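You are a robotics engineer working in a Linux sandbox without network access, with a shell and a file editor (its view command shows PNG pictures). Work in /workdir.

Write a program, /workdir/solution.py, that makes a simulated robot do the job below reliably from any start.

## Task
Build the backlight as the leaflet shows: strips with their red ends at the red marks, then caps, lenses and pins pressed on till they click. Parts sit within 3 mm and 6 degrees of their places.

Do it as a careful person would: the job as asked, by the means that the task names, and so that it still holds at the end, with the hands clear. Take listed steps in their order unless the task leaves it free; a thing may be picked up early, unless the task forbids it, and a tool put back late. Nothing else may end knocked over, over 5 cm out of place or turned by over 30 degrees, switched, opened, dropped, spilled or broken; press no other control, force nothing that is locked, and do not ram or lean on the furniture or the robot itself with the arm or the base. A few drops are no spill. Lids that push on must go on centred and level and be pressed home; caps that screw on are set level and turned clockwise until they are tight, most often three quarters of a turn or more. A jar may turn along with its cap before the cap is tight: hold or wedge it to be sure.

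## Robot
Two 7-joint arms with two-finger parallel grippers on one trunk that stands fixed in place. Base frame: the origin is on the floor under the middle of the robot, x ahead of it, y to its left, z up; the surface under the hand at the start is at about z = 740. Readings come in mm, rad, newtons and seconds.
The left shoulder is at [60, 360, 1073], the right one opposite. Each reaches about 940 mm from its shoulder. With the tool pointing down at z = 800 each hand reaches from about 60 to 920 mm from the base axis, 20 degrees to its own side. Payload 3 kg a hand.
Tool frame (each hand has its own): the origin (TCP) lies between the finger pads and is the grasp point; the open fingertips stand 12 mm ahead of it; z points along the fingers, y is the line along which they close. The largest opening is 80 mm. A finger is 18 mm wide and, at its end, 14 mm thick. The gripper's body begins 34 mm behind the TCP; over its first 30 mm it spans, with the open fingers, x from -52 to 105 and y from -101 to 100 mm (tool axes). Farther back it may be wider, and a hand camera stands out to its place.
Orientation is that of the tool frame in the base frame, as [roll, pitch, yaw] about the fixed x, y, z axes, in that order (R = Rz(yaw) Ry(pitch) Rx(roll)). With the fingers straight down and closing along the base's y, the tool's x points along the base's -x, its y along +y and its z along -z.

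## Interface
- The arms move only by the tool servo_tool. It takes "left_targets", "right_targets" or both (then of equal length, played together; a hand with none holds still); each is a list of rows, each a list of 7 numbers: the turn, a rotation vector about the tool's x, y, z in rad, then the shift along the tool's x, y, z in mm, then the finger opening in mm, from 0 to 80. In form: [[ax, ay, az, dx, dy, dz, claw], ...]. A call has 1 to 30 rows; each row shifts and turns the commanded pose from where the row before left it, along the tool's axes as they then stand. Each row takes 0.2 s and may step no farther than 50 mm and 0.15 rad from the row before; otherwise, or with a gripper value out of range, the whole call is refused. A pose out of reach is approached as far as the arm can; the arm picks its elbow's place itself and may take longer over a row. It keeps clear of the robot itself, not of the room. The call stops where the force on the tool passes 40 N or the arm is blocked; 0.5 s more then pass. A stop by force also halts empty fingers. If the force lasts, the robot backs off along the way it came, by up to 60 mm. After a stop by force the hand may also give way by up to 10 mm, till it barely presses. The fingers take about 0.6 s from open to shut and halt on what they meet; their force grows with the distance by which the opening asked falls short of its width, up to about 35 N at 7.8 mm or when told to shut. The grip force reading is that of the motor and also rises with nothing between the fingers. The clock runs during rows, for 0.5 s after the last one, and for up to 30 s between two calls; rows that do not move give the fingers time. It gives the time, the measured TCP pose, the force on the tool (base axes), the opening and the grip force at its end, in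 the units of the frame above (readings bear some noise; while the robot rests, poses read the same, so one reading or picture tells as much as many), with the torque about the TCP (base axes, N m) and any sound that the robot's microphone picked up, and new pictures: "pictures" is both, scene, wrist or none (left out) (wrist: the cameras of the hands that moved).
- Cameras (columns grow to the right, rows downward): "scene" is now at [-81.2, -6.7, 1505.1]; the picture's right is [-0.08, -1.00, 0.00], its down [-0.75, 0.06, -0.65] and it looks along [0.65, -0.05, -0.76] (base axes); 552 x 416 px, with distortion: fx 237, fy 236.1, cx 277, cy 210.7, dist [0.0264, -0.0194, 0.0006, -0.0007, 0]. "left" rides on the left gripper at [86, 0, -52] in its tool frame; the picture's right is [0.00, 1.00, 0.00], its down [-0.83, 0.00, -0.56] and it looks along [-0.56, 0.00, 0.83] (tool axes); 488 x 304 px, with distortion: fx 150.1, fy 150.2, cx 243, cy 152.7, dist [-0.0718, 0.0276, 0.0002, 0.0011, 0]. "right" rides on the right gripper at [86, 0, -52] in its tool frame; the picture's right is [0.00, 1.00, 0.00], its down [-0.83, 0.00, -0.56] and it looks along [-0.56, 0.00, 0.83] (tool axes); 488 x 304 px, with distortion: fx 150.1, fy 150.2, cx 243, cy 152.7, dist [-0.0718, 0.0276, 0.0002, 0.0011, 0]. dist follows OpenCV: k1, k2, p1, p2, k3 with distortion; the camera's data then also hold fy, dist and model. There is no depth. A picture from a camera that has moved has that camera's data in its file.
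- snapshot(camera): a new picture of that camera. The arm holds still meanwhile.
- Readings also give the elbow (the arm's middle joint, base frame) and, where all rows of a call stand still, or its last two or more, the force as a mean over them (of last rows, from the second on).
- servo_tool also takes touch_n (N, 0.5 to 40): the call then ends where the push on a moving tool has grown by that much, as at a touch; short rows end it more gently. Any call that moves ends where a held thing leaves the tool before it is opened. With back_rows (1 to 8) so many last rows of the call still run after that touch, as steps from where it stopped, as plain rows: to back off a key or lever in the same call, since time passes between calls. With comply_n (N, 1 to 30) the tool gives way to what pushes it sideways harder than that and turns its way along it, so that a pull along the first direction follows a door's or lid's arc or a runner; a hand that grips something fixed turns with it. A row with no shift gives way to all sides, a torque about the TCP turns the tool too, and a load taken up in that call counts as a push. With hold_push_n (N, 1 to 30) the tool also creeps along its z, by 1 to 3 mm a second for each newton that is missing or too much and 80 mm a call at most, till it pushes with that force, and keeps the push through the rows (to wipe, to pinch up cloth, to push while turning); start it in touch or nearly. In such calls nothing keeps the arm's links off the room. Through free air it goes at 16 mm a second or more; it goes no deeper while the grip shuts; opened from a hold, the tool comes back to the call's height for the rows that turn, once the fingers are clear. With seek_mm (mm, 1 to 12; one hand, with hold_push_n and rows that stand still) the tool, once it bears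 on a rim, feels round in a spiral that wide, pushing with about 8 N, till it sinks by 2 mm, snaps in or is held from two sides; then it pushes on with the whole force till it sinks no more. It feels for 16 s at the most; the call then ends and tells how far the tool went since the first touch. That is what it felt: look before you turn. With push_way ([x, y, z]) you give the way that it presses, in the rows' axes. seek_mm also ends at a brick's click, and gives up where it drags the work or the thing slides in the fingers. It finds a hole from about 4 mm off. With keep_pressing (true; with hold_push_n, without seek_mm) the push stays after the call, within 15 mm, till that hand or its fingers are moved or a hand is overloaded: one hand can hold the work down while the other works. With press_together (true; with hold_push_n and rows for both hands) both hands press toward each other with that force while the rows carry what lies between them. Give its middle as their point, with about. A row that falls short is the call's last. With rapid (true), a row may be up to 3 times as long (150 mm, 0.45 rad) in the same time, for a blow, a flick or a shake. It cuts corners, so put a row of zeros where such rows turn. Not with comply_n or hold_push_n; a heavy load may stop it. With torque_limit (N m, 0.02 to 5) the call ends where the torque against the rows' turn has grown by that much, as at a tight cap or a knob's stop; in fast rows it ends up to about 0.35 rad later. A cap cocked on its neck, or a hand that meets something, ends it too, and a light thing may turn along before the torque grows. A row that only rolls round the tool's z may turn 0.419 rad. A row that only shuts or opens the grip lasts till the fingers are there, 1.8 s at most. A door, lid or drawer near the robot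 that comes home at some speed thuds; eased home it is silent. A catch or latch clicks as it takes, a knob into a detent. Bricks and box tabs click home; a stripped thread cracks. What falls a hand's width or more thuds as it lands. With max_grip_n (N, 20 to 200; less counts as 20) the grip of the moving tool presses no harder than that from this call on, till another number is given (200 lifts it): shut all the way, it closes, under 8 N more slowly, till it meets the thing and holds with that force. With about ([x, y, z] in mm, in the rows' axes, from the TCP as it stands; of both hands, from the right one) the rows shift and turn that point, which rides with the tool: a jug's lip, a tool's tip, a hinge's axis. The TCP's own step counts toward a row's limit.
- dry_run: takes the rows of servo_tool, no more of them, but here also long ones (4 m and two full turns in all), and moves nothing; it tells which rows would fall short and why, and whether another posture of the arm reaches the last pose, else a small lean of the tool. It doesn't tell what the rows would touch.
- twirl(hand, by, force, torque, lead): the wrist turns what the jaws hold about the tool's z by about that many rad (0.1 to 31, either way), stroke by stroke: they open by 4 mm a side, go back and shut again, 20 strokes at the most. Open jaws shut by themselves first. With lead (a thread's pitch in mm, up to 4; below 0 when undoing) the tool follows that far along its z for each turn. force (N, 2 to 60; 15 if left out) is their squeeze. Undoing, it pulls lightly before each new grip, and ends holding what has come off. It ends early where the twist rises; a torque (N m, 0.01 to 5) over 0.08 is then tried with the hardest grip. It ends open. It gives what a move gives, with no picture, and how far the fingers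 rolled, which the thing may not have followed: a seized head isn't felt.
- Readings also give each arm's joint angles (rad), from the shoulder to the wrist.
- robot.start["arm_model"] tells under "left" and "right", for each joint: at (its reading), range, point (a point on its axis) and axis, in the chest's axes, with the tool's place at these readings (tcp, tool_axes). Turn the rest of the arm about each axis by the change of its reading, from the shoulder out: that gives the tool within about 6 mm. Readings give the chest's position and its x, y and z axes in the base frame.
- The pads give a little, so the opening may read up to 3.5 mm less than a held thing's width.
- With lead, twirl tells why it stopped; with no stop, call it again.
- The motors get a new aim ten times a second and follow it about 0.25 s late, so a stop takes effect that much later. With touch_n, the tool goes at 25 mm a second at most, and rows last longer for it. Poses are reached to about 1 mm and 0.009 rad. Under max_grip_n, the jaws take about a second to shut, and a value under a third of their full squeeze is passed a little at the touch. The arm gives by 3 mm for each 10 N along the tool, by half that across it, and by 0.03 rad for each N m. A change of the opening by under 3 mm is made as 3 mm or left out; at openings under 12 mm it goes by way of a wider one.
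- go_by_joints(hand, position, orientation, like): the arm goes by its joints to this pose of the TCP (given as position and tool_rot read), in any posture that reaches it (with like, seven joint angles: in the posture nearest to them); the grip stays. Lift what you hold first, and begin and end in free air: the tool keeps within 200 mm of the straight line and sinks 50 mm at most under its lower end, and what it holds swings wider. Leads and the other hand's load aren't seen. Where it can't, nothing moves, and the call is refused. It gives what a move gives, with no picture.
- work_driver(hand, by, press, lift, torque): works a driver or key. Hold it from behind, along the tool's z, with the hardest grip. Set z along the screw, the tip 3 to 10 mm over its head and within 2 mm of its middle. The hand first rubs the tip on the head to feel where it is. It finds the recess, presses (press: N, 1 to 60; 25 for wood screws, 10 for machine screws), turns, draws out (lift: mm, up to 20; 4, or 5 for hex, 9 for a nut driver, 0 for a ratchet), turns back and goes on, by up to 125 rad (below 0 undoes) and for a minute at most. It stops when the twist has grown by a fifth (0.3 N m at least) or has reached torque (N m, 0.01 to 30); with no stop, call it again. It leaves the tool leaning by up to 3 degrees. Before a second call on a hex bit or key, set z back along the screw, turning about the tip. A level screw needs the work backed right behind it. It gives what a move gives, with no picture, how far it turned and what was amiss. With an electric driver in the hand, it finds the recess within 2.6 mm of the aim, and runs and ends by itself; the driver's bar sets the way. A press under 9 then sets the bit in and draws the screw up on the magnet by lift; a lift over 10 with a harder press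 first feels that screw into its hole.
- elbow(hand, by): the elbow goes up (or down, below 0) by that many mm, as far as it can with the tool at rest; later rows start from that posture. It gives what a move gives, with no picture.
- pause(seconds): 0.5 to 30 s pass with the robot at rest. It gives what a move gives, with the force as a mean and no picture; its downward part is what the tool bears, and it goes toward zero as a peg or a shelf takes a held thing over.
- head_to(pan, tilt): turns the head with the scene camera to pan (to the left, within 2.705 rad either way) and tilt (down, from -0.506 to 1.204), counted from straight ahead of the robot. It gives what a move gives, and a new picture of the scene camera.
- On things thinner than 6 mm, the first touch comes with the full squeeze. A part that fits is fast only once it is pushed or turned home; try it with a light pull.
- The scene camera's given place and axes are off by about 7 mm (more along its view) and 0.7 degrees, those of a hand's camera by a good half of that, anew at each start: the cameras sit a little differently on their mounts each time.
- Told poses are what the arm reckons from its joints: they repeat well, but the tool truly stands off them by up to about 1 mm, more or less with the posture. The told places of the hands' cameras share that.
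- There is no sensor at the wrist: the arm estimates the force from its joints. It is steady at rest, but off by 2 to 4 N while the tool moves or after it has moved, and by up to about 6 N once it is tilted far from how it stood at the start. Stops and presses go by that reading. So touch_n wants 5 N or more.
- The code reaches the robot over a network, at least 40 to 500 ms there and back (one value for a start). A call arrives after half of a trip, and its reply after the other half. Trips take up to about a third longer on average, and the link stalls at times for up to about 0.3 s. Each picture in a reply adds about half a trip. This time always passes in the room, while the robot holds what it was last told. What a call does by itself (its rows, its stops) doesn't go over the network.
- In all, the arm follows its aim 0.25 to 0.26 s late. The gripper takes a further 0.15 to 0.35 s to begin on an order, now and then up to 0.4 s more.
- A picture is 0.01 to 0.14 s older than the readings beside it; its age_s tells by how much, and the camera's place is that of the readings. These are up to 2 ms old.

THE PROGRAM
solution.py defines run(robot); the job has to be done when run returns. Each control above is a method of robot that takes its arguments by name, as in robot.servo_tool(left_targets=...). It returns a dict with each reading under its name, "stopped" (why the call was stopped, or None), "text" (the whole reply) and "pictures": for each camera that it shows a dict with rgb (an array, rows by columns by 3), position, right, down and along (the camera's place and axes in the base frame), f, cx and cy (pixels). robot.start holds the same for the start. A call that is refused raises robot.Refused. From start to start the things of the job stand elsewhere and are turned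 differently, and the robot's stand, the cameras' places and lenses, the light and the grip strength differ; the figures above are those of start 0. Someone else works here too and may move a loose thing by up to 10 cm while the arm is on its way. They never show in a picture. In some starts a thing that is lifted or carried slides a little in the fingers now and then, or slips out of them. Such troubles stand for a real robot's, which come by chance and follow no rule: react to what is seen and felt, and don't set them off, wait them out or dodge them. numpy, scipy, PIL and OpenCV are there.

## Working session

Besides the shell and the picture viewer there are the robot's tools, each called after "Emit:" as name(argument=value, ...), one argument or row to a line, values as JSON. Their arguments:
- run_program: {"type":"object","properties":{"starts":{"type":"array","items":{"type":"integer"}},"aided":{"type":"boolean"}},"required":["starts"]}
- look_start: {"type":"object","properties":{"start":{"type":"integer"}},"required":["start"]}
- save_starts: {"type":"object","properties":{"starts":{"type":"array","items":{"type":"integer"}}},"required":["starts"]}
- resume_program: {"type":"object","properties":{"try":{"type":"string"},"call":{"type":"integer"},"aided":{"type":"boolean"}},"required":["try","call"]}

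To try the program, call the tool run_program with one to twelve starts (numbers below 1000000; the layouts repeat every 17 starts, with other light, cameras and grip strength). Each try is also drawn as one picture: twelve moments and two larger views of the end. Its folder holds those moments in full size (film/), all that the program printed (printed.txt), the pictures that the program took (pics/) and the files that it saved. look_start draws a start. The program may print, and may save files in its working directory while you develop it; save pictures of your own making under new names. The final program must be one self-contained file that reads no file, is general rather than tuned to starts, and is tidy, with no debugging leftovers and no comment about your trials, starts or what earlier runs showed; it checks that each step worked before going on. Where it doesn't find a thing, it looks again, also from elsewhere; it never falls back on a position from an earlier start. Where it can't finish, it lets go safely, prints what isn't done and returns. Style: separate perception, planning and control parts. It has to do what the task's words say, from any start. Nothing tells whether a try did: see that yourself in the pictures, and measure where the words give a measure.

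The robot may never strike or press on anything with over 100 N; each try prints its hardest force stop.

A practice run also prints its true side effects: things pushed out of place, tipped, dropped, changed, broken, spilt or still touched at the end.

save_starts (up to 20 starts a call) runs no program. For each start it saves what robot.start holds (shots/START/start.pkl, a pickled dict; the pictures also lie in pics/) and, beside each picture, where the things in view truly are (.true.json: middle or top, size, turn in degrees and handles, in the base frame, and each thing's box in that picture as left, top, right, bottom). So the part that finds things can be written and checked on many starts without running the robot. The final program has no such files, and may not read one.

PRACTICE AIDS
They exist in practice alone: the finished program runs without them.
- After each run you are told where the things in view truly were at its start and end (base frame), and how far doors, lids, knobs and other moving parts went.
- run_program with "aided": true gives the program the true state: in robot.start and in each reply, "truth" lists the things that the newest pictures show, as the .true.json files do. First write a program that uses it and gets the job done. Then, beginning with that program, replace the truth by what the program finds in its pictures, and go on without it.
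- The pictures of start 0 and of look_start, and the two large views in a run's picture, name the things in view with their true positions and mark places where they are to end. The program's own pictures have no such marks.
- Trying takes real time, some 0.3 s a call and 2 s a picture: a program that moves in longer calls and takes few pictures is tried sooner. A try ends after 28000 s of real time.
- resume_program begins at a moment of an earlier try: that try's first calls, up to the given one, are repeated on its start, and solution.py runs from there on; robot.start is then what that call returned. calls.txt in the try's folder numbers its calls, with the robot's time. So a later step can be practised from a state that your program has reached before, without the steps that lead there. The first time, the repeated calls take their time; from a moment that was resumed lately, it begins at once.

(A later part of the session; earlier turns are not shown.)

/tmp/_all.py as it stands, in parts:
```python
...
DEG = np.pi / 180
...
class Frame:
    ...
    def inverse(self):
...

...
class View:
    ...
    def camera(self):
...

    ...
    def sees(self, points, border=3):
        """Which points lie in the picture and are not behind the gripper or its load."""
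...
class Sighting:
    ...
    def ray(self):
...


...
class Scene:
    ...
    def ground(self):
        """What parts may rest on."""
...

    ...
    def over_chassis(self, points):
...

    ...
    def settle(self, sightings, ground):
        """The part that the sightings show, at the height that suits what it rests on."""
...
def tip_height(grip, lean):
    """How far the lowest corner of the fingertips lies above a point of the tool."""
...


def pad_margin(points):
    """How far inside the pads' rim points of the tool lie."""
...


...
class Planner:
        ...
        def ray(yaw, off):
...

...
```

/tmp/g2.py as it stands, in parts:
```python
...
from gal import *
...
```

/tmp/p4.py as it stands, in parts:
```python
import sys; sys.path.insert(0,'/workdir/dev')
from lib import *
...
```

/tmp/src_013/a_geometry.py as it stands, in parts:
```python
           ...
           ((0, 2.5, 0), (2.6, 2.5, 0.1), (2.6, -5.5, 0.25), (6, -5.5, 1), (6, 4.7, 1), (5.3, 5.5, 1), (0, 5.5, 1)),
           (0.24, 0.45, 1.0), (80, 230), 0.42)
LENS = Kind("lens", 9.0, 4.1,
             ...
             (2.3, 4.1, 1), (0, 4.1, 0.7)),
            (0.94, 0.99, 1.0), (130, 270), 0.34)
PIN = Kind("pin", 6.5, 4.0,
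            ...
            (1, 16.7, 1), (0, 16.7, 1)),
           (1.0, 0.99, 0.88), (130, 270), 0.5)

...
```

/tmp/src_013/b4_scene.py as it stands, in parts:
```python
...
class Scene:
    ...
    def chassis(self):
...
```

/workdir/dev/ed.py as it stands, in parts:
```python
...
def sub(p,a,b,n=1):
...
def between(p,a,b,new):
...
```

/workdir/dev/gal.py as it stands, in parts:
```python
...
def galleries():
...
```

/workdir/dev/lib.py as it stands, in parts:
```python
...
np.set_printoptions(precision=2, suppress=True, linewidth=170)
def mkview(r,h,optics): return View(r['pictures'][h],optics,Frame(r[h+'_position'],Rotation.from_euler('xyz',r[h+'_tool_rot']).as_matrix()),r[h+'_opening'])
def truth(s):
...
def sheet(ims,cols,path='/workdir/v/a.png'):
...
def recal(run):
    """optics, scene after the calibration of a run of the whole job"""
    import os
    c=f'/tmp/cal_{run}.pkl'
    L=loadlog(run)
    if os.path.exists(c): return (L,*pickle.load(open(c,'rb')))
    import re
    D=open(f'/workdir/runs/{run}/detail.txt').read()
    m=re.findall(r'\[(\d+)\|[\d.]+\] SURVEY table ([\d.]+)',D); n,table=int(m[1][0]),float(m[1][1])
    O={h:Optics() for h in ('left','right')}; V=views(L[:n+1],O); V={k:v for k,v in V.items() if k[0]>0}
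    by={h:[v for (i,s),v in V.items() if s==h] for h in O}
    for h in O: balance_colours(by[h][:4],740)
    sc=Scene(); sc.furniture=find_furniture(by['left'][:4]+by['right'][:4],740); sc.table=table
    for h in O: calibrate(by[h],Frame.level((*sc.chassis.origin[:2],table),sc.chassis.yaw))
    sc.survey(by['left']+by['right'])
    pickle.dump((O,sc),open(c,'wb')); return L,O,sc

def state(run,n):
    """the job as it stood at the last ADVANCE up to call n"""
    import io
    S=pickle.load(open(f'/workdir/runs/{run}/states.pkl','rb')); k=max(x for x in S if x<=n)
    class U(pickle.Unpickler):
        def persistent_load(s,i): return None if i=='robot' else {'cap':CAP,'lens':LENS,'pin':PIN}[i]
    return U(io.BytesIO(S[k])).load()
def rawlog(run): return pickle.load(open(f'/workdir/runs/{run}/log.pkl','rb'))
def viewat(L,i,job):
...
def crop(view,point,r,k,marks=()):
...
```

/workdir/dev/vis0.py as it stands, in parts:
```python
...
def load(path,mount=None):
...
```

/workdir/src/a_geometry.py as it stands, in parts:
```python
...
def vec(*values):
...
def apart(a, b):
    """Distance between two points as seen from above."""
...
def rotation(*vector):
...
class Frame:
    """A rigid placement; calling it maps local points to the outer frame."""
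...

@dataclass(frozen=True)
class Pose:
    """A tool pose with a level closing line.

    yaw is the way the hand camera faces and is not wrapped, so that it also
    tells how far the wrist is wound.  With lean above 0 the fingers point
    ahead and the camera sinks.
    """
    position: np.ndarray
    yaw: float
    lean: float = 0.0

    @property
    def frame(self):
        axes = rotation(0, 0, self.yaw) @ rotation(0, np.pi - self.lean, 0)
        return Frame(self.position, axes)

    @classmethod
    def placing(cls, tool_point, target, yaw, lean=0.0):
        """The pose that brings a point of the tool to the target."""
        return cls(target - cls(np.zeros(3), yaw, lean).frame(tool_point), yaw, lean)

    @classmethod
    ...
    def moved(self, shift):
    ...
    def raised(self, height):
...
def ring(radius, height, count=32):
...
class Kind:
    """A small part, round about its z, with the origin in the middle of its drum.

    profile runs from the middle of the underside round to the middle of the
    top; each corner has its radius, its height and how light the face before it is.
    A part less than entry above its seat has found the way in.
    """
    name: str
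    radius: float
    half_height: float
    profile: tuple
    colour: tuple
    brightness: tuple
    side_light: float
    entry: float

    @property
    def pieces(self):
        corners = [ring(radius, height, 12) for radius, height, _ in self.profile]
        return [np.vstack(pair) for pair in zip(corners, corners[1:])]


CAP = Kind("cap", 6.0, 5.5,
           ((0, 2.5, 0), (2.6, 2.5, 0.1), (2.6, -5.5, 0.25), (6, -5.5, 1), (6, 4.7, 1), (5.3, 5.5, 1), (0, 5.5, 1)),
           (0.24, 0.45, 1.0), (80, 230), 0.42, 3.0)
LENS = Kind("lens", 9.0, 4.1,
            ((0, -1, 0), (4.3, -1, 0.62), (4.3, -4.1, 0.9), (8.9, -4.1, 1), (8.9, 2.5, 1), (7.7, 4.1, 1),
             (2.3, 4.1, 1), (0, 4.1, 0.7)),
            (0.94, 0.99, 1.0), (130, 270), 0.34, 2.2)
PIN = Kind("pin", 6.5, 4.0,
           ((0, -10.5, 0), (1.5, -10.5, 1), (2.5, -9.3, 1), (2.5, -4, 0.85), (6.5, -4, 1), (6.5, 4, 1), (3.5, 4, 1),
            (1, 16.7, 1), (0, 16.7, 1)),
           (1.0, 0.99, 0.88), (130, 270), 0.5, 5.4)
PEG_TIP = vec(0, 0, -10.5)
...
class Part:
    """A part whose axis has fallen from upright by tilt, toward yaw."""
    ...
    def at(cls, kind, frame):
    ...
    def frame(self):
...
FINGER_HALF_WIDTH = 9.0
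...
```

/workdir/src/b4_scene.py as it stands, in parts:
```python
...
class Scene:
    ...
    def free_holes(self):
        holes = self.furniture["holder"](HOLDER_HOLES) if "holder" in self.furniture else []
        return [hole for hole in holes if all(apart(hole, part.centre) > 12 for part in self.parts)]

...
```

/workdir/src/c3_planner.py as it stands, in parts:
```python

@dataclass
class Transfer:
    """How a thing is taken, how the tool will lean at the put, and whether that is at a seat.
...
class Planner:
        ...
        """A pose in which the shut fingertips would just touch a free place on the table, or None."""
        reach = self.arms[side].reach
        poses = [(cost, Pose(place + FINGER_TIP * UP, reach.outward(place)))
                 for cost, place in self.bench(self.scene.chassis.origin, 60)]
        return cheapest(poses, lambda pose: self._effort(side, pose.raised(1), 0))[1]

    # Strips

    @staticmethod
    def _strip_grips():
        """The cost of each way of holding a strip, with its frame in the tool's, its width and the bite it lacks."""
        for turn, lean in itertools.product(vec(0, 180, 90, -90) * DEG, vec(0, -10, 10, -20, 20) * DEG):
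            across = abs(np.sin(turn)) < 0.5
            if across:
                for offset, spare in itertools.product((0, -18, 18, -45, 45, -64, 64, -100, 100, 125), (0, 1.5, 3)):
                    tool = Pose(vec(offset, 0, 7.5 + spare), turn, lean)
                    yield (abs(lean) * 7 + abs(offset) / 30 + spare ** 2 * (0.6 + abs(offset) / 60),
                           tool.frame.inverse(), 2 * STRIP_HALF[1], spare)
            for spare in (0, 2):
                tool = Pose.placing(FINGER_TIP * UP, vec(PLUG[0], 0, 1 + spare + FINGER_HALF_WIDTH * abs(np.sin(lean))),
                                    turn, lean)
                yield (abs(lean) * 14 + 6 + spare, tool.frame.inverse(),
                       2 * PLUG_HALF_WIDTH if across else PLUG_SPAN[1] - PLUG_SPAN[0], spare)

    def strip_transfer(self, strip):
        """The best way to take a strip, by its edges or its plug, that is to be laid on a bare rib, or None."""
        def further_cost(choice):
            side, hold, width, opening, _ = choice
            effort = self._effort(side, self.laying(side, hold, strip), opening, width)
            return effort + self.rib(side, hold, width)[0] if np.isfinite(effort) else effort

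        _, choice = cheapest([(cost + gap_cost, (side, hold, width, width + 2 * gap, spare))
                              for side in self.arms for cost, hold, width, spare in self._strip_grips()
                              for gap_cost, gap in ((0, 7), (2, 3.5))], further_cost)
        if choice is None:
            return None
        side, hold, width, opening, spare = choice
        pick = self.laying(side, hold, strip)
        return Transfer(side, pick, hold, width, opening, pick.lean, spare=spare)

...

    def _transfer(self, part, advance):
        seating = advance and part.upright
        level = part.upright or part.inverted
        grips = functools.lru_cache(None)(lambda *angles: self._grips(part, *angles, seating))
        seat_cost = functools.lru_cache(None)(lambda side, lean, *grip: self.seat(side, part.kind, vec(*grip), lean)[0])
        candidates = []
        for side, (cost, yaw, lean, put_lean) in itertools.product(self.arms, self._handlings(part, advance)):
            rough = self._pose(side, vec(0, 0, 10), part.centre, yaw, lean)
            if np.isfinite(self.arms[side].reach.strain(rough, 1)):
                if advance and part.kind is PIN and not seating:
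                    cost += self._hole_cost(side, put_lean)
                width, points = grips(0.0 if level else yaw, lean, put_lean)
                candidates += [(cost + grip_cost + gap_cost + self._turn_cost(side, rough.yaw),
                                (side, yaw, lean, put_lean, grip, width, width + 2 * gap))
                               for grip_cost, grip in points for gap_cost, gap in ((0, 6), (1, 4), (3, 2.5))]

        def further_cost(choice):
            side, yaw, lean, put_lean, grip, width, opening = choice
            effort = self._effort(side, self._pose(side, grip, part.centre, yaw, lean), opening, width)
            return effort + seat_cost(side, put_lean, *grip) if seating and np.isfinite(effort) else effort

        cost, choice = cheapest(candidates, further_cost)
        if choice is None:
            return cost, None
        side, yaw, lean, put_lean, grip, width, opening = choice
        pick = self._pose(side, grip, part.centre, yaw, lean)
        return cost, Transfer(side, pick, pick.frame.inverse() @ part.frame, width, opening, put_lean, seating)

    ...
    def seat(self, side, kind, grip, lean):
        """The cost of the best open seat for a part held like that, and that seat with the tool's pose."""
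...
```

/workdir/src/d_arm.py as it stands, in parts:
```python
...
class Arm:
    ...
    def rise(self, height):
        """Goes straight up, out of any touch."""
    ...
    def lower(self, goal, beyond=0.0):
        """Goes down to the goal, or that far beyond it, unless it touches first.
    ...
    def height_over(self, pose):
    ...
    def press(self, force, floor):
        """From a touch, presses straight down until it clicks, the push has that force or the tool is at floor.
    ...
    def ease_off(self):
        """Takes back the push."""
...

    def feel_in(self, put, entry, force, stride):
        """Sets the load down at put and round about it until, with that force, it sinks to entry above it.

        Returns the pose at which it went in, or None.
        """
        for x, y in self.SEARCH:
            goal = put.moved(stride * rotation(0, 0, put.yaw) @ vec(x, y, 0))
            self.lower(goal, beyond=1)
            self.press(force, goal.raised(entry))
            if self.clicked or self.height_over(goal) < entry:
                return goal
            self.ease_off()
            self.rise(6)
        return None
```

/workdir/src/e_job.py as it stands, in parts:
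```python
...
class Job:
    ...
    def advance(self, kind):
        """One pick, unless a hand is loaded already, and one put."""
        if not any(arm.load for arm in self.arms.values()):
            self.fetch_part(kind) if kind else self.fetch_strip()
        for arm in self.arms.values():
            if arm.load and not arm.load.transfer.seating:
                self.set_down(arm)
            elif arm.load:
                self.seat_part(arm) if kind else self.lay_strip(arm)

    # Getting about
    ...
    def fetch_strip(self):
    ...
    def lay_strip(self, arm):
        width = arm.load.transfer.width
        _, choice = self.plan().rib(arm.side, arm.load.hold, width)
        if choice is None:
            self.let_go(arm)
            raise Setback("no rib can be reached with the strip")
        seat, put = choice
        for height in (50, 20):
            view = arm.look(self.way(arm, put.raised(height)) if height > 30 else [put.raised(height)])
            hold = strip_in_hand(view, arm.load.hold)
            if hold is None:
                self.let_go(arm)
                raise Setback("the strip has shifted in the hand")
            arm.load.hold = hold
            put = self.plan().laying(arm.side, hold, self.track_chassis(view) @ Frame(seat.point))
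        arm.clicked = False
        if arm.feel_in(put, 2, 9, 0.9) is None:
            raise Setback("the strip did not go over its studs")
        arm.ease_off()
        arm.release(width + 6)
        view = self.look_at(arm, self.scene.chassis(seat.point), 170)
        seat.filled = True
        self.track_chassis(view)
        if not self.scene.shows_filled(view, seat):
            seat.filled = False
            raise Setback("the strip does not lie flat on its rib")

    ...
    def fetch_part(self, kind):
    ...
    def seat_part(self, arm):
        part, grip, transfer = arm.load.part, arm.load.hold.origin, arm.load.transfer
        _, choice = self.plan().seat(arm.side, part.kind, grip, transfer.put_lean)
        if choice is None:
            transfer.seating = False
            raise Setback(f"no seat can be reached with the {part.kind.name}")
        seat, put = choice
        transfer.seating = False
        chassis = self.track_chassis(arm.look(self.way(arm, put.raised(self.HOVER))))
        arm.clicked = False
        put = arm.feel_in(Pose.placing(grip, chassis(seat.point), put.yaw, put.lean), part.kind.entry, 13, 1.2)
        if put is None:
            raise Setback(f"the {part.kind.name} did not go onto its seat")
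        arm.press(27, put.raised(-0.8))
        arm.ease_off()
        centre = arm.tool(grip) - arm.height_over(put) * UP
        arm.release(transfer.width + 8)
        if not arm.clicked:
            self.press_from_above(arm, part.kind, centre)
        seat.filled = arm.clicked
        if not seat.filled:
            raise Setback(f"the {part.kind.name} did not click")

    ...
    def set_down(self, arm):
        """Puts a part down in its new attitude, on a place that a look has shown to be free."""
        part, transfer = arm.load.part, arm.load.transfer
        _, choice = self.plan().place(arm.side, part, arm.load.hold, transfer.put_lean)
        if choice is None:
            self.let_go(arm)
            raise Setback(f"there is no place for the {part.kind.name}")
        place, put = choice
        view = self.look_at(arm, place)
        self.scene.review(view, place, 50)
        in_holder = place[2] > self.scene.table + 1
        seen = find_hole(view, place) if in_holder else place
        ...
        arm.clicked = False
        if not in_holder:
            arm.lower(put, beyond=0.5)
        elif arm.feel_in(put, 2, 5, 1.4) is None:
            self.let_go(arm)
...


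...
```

```bash
cd /workdir && cp -r src /tmp/src_016 && cat > /tmp/e1.py <<'EOF'
import sys; sys.path.insert(0,'/workdir/dev')
from ed import *
# A: fittings
sub('a_geometry.py','''    A part less than entry above its seat has found the way in.
''','')
sub('a_geometry.py','''    side_light: float
    entry: float
''','''    side_light: float
''')
sub('a_geometry.py','(80, 230), 0.42, 3.0)','(80, 230), 0.42)')
sub('a_geometry.py','(130, 270), 0.34, 2.2)','(130, 270), 0.34)')
sub('a_geometry.py','(130, 270), 0.5, 5.4)','(130, 270), 0.5)')
sub('d_arm.py','''@dataclass
class Load:''','''@dataclass(frozen=True)
class Fitting:
    """How a load is felt into its place, in tries that lie stride apart.

    It has found the way in once force has sunk it to entry above the place,
    or by give below a touch close to that.  push then presses it home.
    """
    entry: float
    force: float
    stride: float
    give: float = np.inf
    push: float = 0.0


ON_STUDS = Fitting(2.0, 9, 0.9)
IN_HOLDER = Fitting(3.8, 5, 1.4)
ON_SEAT = {CAP: Fitting(3.0, 13, 1.2, push=27), LENS: Fitting(2.2, 13, 1.2, push=27),
           PIN: Fitting(4.8, 14, 1.2, give=0.45, push=21)}


@dataclass
class Load:''')
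between('d_arm.py','    def feel_in(','            self.ease_off()\n            self.rise(6)','''    def feel_in(self, put, fitting):
        """Sets the load down at put and round about it; returns the pose at which it went in, or None."""
        self.clicked = False
        for x, y in self.SEARCH:
            goal = put.moved(fitting.stride * rotation(0, 0, put.yaw) @ vec(x, y, 0))
            touch = min(self.lower(goal, beyond=1), fitting.entry + 2)
            sunk = goal.raised(max(fitting.entry, touch - fitting.give))
            self.press(fitting.force, sunk)
            if self.clicked or self.height_over(sunk) < 0:
                return goal
''')
sub('e_job.py','''        arm.clicked = False
        if arm.feel_in(put, 2, 9, 0.9) is None:''','''        if arm.feel_in(put, ON_STUDS) is None:''')
sub('e_job.py','''        arm.clicked = False
        put = arm.feel_in(Pose.placing(grip, chassis(seat.point), put.yaw, put.lean), part.kind.entry, 13, 1.2)''','''        put = arm.feel_in(Pose.placing(grip, chassis(seat.point), put.yaw, put.lean), ON_SEAT[part.kind])''')
sub('e_job.py','arm.press(27, put.raised(-0.8))','arm.press(ON_SEAT[part.kind].push, put.raised(-0.8))')
sub('e_job.py','''        arm.clicked = False
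        if not in_holder:''','''        if not in_holder:''')
sub('e_job.py','arm.feel_in(put, 2, 5, 1.4)','arm.feel_in(put, IN_HOLDER)')
sub('b4_scene.py','''        return [hole for hole in holes if all(apart(hole, part.centre) > 12 for part in self.parts)]''',
'''        return [hole for hole in holes if all(apart(hole, part.centre) > part.kind.radius + 9 for part in self.parts)]''')
sub('e_job.py','''            self.fetch_part(kind) if kind else self.fetch_strip()
''','''            if kind:
                self.fetch_part(kind)
            else:
                self.fetch_strip()
''')
sub('e_job.py','''            elif arm.load:
                self.seat_part(arm) if kind else self.lay_strip(arm)
''','''            elif arm.load and arm.load.part:
                self.seat_part(arm)
            elif arm.load:
                self.lay_strip(arm)
''')
# B: grips
sub('a_geometry.py','''        return [np.vstack(pair) for pair in zip(corners, corners[1:])]
''','''        return [np.vstack(pair) for pair in zip(corners, corners[1:])]

    @functools.cached_property
    def hoops(self):
        """Points round the part at each corner of its profile and at short steps in between."""
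        corners = np.array(self.profile)[:, :2]
        return np.vstack([ring(*step, 72) for a, b in zip(corners, corners[1:])
                          for step in np.linspace(a, b, 2 + int(abs(b - a)[1] / 3))])
''')
between('c3_planner.py','    @staticmethod\n    def _grips(','    def _transfer(','''    @staticmethod
    def _grips(part, yaw, lean, put_lean, seating):
        """The cost of some points of the tool at which a part's centre may be held, each with the width between the pads."""
        turn = Frame(axes=Pose(np.zeros(3), yaw, lean).frame.axes.T @ part.frame.axes)
        hoops = turn(part.kind.hoops)
        put = Part.at(part.kind, Pose(np.zeros(3), 0, put_lean).frame @ turn)
        grips = []
        for x in (0, -1.5, 1.5, -3, 3, -5, 5, -7, 7):
            points = hoops[abs(hoops[:, 0] + x) < FINGER_HALF_WIDTH + 1]
            low, high = points[:, 1].min(), points[:, 1].max()
            contacts = [points[abs(points[:, 1] - extreme) < 0.13] for extreme in (low, high)]
            column = []
            for z in np.arange(6, 15, 0.5):
                grip = vec(x, -(low + high) / 2, z)
                bite = min(pad_margin(grip + contact).max() for contact in contacts)
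                room = part.clearance + tip_height(grip, lean)
                drop = max(0.0, 0.5 - put.clearance - tip_height(grip, put_lean))
                if bite > 1.8 and room > (1.3 if seating else 0.45) and drop < 5:
                    column.append((0.6 * max(0, 5 + 1.5 * seating - bite) + 0.03 * x * x + 0.1 * abs(room - 3)
                                   + 0.6 * max(0, 1.5 - room) + 0.4 * drop, grip, round(high - low)))
            grips += [min(column, key=lambda entry: entry[0]), column[-1]] if column else []
        return grips

''')
sub('c3_planner.py','''                width, points = grips(0.0 if level else yaw, lean, put_lean)
''','')
sub('c3_planner.py','''                               for grip_cost, grip in points for gap_cost, gap in ((0, 6), (1, 4), (3, 2.5))]''',
'''                               for grip_cost, grip, width in grips(0.0 if level else yaw, lean, put_lean)
                               for gap_cost, gap in ((0, 6), (1, 4), (3, 2.5))]''')
EOF
python3 /tmp/e1.py && python3 /tmp/p4.py 2>&1 | cut -c1-400
```

```text
[('lens', array([621., 404., 743.]), 0, 0), ('pin', array([611., 343., 747.]), 70, 299)] [677.83 270.37 739.3 ]
True inf None 0.25539493560791016
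False 6.950835997356412 (Pose(position=array([610.9 , 348.12, 754.5 ]), yaw=np.float64(-1.5969762655748099), lean=0.0), array([-5. ,  0. ,  7.5]), 27) 1.2677137851715088
15 [(np.float64(0.05239173915889204), array([ 0., -0.,  7.]), 15), (np.float64(1.9199362522961065), array([ 0., -0., 10.]), 15), (np.float64(0.11989173915889204), array([-1.5, -0. ,  7. ]), 15), (np.float64(1.9874362522961064), array([-1.5, -0. , 10. ]), 15), (np.float64(0.15677746975830484), array([ 1.5, -0. ,  7. ]), 15), (np.float64(1.9874362522961064), array([ 1.5, -0. , 10. ]), 15), (np.float
30 [(np.float64(0.002391739158892037), array([ 0. , -0. ,  7.5]), 15), (np.float64(1.9650207659339614), array([ 0. , -0. , 10.5]), 15), (np.float64(0.06989173915889205), array([-1.5, -0. ,  7.5]), 15), (np.float64(2.0325207659339615), array([-1.5, -0. , 10.5]), 15), (np.float64(0.27239173915889203), array([-3. , -0. ,  7.5]), 15), (np.float64(2.2350207659339616), array([-3. , -0. , 10.5]), 15), (n
45 [(np.float64(2.4150664794608754), array([-7.  ,  0.29,  6.5 ]), 16), (np.float64(3.2176023435547045), array([-7.  ,  0.29,  8.  ]), 16), (np.float64(2.315066479460875), array([ 7.  , -2.16,  7.5 ]), 19), (np.float64(3.5560559942901904), array([ 7.  , -2.16, 11.5 ]), 19)]
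(np.float64(0.992462105567077), (array([680. , 440. , 739.3]), Pose(position=array([683.54, 443.54, 754.28]), yaw=np.float64(-2.3561944901923453), lean=0.0)))
```

```bash
cd /workdir && python3 /tmp/g2.py
```

```text
22 [('lens', [103, -20, 7], 0), ('lens', [151, 27, 7], 0), ('lens', [-28, -83, 7], 0), ('lens', [-20, 85, 7], 0), ('lens', [-65, -81, 7], 0)]
26 [('lens', [-158, 59, 10], 159), ('lens', [84, -33, 8], 0), ('lens', [103, 90, 8], 180), ('lens', [-22, -3, 17], 0), ('lens', [83, 39, 8], 0), (' pin', [88, 93, 15], 46)]
28 [('lens', [36, -15, 13], 83), ('lens', [88, 30, 8], 0), ('lens', [57, -25, 8], 0)]
```

View /workdir/v/a.png

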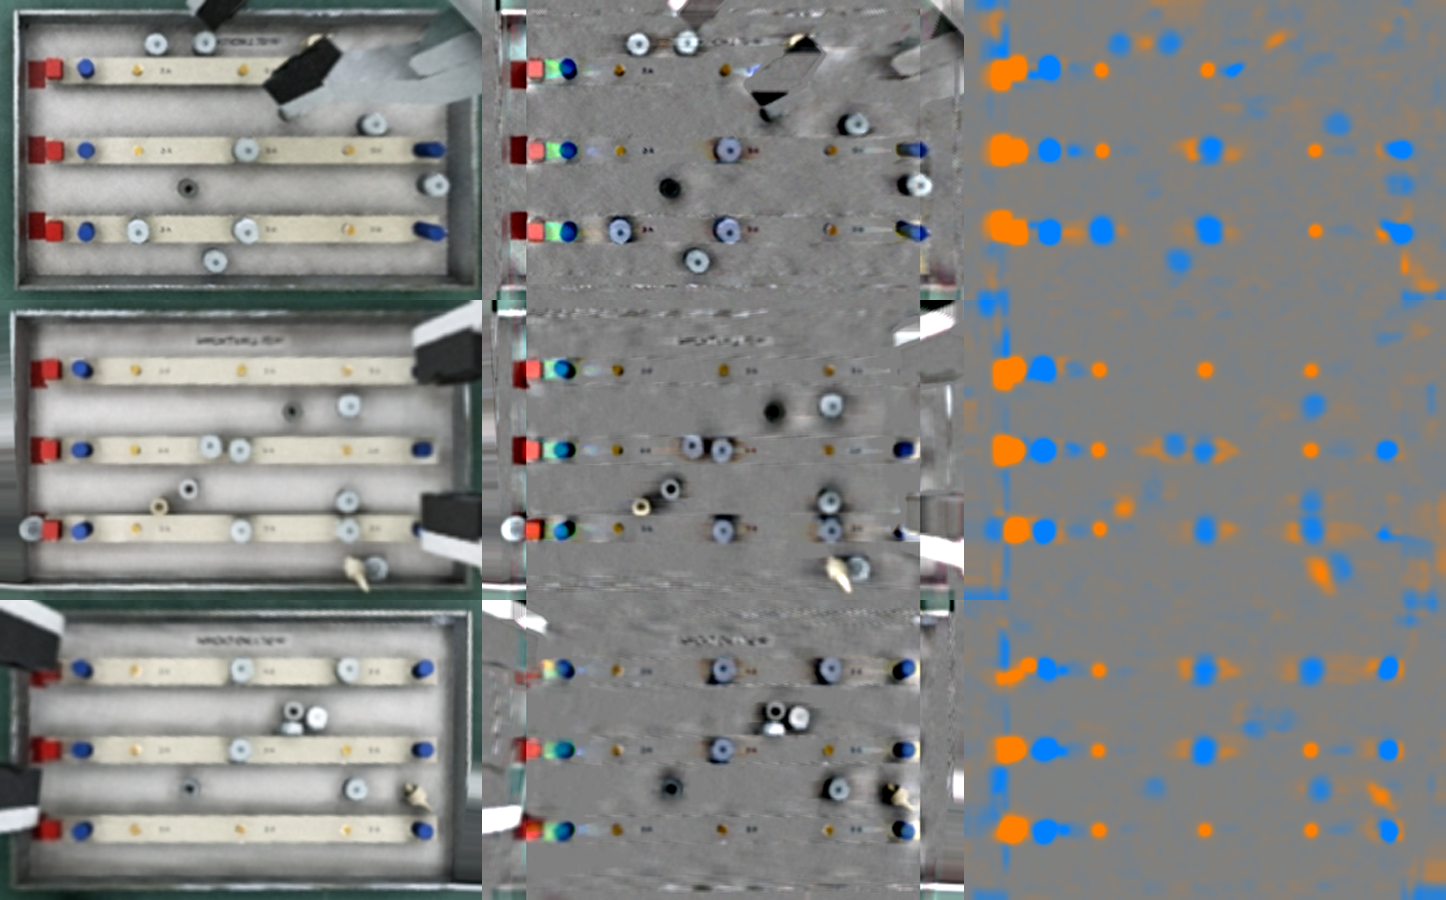

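```bash
cd /workdir && cat > /tmp/g3.py <<'EOF'
import sys; sys.path.insert(0,'/workdir/dev')
from gal import *
ims=[]
for s,job,V,T in galleries():
    print(s,[(t['name'][-4:],job.scene.chassis.inverse()(t['centre']).round(1).tolist(),t['tilt']) for t in T])
    for t in T:
        c=vec(*t['centre'])
        vs=sorted([v for v in V if v.sees(c+ring(14,0,8)).all()],key=lambda v:np.linalg.norm(v.camera.origin-c))[:2]
        for v in vs:
            d=np.linalg.norm(v.camera.origin-c); r=26*150/d
            ims.append(cv2.resize(crop(v,c,r,6),(180,180)))
sheet(ims,8)
EOF
python3 /tmp/g3.py
```

```text
22 [('lens', [102.8, -20.2, 7.3], 0), ('lens', [150.6, 27.2, 7.3], 0), ('lens', [-28.3, -82.6, 7.3], 0), ('lens', [-20.4, 85.0, 7.3], 0), ('lens', [-65.4, -81.4, 7.3], 0)]
26 [('lens', [-158.2, 59.5, 9.7], 159), ('lens', [84.4, -32.9, 7.7], 0), ('lens', [103.2, 90.5, 7.7], 180), ('lens', [-22.5, -2.8, 16.7], 0), ('lens', [83.2, 39.2, 7.7], 0), (' pin', [88.3, 93.1, 14.7], 46)]
28 [('lens', [36.5, -14.7, 12.7], 83), ('lens', [88.0, 30.4, 7.7], 0), ('lens', [57.0, -25.1, 7.7], 0)]
```

View /workdir/v/a.png

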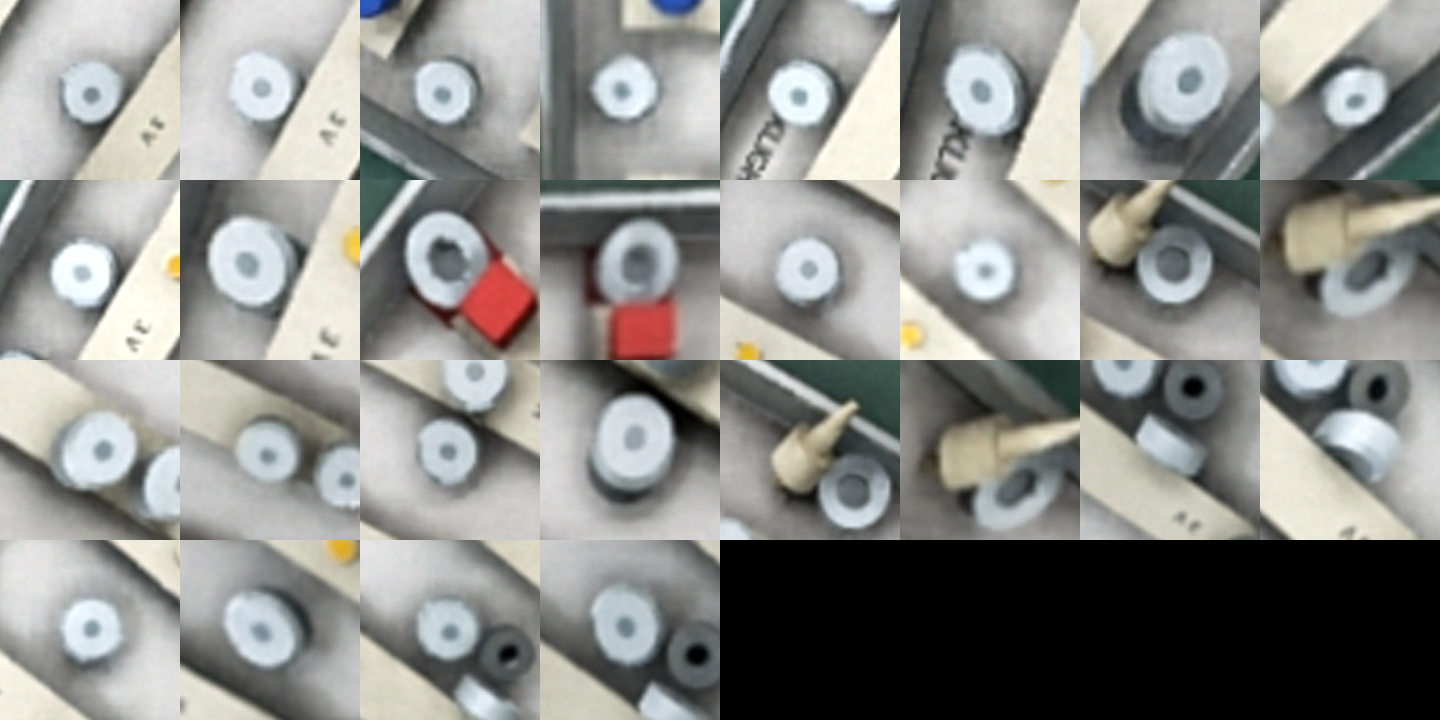

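```bash
cd /workdir && ls runs | tr '\n' ' '; du -sh runs; df -h /tmp /workdir | tail -2; free -g | head -2; cat > dev/data.py <<'EOF'
"""regression sets from the logged runs: close views of loose parts, and surveys"""
import sys; sys.path.insert(0,'/workdir/dev')
from lib import *
import re,os
KINDS={'cap':CAP,'lens':LENS,'pin':PIN}
def parts_of(q): return [t for t in q.get('truth') or [] if t['name'].split()[-1] in KINDS]
def runs(*prefixes): return sorted(os.path.basename(os.path.dirname(p)) for x in prefixes for p in glob.glob(f'/workdir/runs/{x}_*/states.pkl'))
def closeups(run,every=1):
    L=rawlog(run); D=open(f'/workdir/runs/{run}/detail.txt').read()
    for n in sorted({int(x) for x in re.findall(r'\[(\d+)\|[\d.]+\] INSPECT',D)})[::every]:
        if n>=len(L) or not L[n][2]['pictures']: continue
        job=state(run,n); v=viewat(L,n,job)
        T=[t for t in parts_of(L[n][2]) if np.linalg.norm(t['centre']-v.camera.origin)<160 and v.sees(t['centre']+ring(14,0,8)).all()
           and not any(s.filled and apart(job.scene.chassis(s.point),t['centre'])<4 for s in job.scene.seats)]
        yield n,job,v,T
def surveys(run):
    L=rawlog(run); D=open(f'/workdir/runs/{run}/detail.txt').read(); S=pickle.load(open(f'/workdir/runs/{run}/states.pkl','rb'))
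    if not S: return
    for j,n in enumerate(int(x) for x in re.findall(r'\[(\d+)\|[\d.]+\] SURVEY',D)):
        if j==0 or n>=len(L): continue
        first=n<=min(S)
        job=state(run,max(n,min(S)))
        idx=[i for i in range(1,n+1) if L[i][2]['pictures']]
        idx=idx if first else idx[-8:]
        T={}
        for i in idx:
            for t in L[i][2].get('truth') or []:
                T={k:o for k,o in T.items() if o['name']!=t['name'] or np.linalg.norm(np.subtract(o['centre'],t['centre']))>3}; T[(t['name'],tuple(t['centre']))]=t
        yield n,job,[viewat(L,i,job) for i in idx],list(T.values())
EOF
python3 - <<'EOF'
import sys; sys.path.insert(0,'/workdir/dev')
from data import *
print(runs('013','014','015','016'))
L=rawlog('016_start24'); print(parts_of(L[5][2])[:1] or parts_of(L[0][2])[:1])
for r in runs('013','014','015','016'):
    D=open(f'/workdir/runs/{r}/detail.txt').read(); print(r,D.count('INSPECT'),D.count('SURVEY'),D.count('lost its'),end=' | ')
EOF
```

```text
002_start4 003_start1 004_start0 005_start3 006_start3 007_start3 008_start3 009_start3 010_start1 010_start14 010_start16 010_start2 011_start0 011_start10 011_start11 011_start12 011_start13 011_start15 011_start4 011_start5 011_start6 011_start7 011_start8 011_start9 012_start0 012_start14 012_start3 012_start6 013_start17 013_start18 013_start19 013_start20 013_start21 013_start22 013_start23 013_start24 013_start26 013_start28 013_start30 013_start31 014_start17 014_start18 014_start20 014_start23 014_start24 014_start26 014_start28 014_start31 015_start17 015_start18 015_start20 015_start23 015_start24 015_start26 015_start28 015_start31 016_start17 016_start18 016_start19 016_start24 016_start26 016_start30 1.9G	runs
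/dev/vda        252G  3.4G   78G   5% /
/dev/vda        252G  3.4G   78G   5% /
               total        used        free      shared  buff/cache   available
Mem:               3           0           3           0           0           3
['013_start17', '013_start18', '013_start19', '013_start20', '013_start21', '013_start22', '013_start23', '013_start24', '013_start26', '013_start28', '013_start30', '013_start31', '014_start17', '014_start18', '014_start20', '014_start23', '014_start24', '014_start26', '014_start28', '014_start31', '015_start17', '015_start18', '015_start20', '015_start23', '015_start24', '015_start26', '015_start28', '015_start31', '016_start17', '016_start18', '016_start19', '016_start24', '016_start26', '016_start30']
[{'name': 'retaining cap', 'centre': [650.0, -583.0, 745.0], 'size': [12.0, 12.0, 11.0], 'yaw': -80.0, 'tilt': 0, 'foot_top_z': [740.0, 751.0]}]
013_start17 30 6 0 | 013_start18 32 7 2 | 013_start19 22 2 0 | 013_start20 28 7 1 | 013_start21 33 8 5 | 013_start22 24 4 1 | 013_start23 28 7 2 | 013_start24 15 12 2 | 013_start26 18 4 0 | 013_start28 18 6 0 | 013_start30 27 4 0 | 013_start31 24 6 1 | 014_start17 1 2 0 | 014_start18 1 2 0 | 014_start20 1 2 0 | 014_start23 1 2 1 | 014_start24 0 4 0 | 014_start26 1 2 0 | 014_start28 1 2 0 | 014_start31 1 2 0 | 015_start17 8 2 0 | 015_start18 8 2 0 | 015_start20 8 2 0 | 015_start23 9 3 0 | 015_start24 8 4 0 | 015_start26 7 3 1 | 015_start28 8 3 0 | 015_start31 9 3 1 | 016_start17 3 2 0 | 016_start18 3 2 0 | 016_start19 3 3 0 | 016_start24 12 2 0 | 016_start26 4 3 1 | 016_start30 5 2 0 | 
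```

```bash
cd /workdir && cat > /tmp/mkclose.py <<'EOF'
import sys; sys.path.insert(0,'/workdir/dev')
from data import *
out=[]; rng=np.random.default_rng(0)
for r in runs('013','015','016'):
    for n,job,v,T in closeups(r):
        T=[t for t in T if t['tilt']>5 or rng.random()<0.12]
        if T:
            v.rgb=v.rgb.astype(np.uint8); out.append((r,n,v,T))
print(len(out),sum(len(o[3]) for o in out))
from collections import Counter
print(Counter((t['name'].split()[-1],int(round(t['tilt']/30)*30)) for o in out for t in o[3]))
pickle.dump(out,open('/tmp/close.pkl','wb'))
EOF
time python3 /tmp/mkclose.py
cat > /tmp/evclose.py <<'EOF'
import sys; sys.path.insert(0,'/workdir/dev')
from data import *
from multiprocessing import Pool
import _all
cv2.setNumThreads(1)
C=pickle.load(open('/tmp/close.pkl','rb'))
def one(c):
    r,n,v,T=c; job=state(r,n); sc=job.scene; v.rgb=v.rgb.astype(np.float32); g=sc.ground(); out=[]
    for t in T:
        k=KINDS[t['name'].split()[-1]]; guess=Part(CAP if k is CAP else LENS,vec(*t['centre'])+vec(1.5,-1,0))
        s=(sc.identify if hasattr(sc,'identify') else identify)([v],guess,7); p=sc.settle(s,g)
        off=t['centre']-p.centre; ray=s[0].ray; off=off-ray*off[2]/ray[2]
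        out.append((r,n,k.name,t['tilt'],p.kind is k,p.tilt/DEG,s[0].quality,off[:2],bool(sc.over_chassis(p.centre)),t['yaw'],p.yaw/DEG))
    v.rgb=None
    return out
if __name__=='__main__':
    with Pool(2) as P: R=[x for o in P.map(one,C[::int(sys.argv[2]) if len(sys.argv)>2 else 1],4) for x in o]
    pickle.dump(R,open(f'/tmp/ev_{sys.argv[1]}.pkl','wb'))
    from collections import defaultdict
    G=defaultdict(list)
    for x in R: G[x[2],int(round(x[3]/90)*90),x[8]].append(x)
    for k,X in sorted(G.items()):
        q=np.array([x[6] for x in X]); e=np.array([x[7] for x in X]); dt=np.array([abs(x[3]-x[5]) for x in X])
        print(k,len(X),'wrong kind',sum(not x[4] for x in X),'tilt err>20:',(dt>20).sum(),'med',np.median(dt).round(1),'q',np.percentile(q,[0,10,50]).round(2),'err',np.percentile(np.linalg.norm(e,axis=1),[50,90,100]).round(2))
EOF
time python3 /tmp/evclose.py base
```

```text
121 127
Counter({('pin', 90): 35, ('lens', 0): 31, ('lens', 90): 24, ('cap', 0): 12, ('lens', 180): 7, ('pin', 0): 6, ('cap', 180): 6, ('cap', 90): 5, ('pin', 60): 1})
('cap', 0, False) 11 wrong kind 0 tilt err>20: 0 med 0.0 q [0.91 0.92 0.93] err [0.9  1.47 1.49]
('cap', 0, True) 1 wrong kind 0 tilt err>20: 1 med 95.0 q [0.9 0.9 0.9] err [1.95 1.95 1.95]
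('cap', 90, False) 5 wrong kind 0 tilt err>20: 0 med 1.0 q [0.84 0.85 0.9 ] err [1.53 1.56 1.58]
('cap', 180, False) 4 wrong kind 0 tilt err>20: 0 med 0.0 q [0.9  0.91 0.93] err [0.42 1.23 1.58]
('cap', 180, True) 2 wrong kind 0 tilt err>20: 1 med 47.5 q [0.76 0.77 0.82] err [2.44 3.28 3.48]
('lens', 0, False) 31 wrong kind 0 tilt err>20: 0 med 0.0 q [0.91 0.96 0.98] err [1.31 2.04 2.23]
('lens', 90, False) 24 wrong kind 0 tilt err>20: 0 med 5.0 q [0.77 0.81 0.89] err [1.12 2.67 3.16]
('lens', 180, False) 7 wrong kind 0 tilt err>20: 0 med 0.0 q [0.83 0.88 0.94] err [1.79 2.39 2.43]
('pin', 0, False) 6 wrong kind 0 tilt err>20: 0 med 0.0 q [0.8  0.87 0.95] err [1.1  2.15 2.52]
('pin', 90, False) 36 wrong kind 1 tilt err>20: 1 med 0.0 q [0.59 0.73 0.84] err [3.52 5.01 5.75]
real	0m4.021s
user	0m3.344s
sys	0m0.413s

real	0m18.479s
user	0m32.853s
sys	0m0.507s
```

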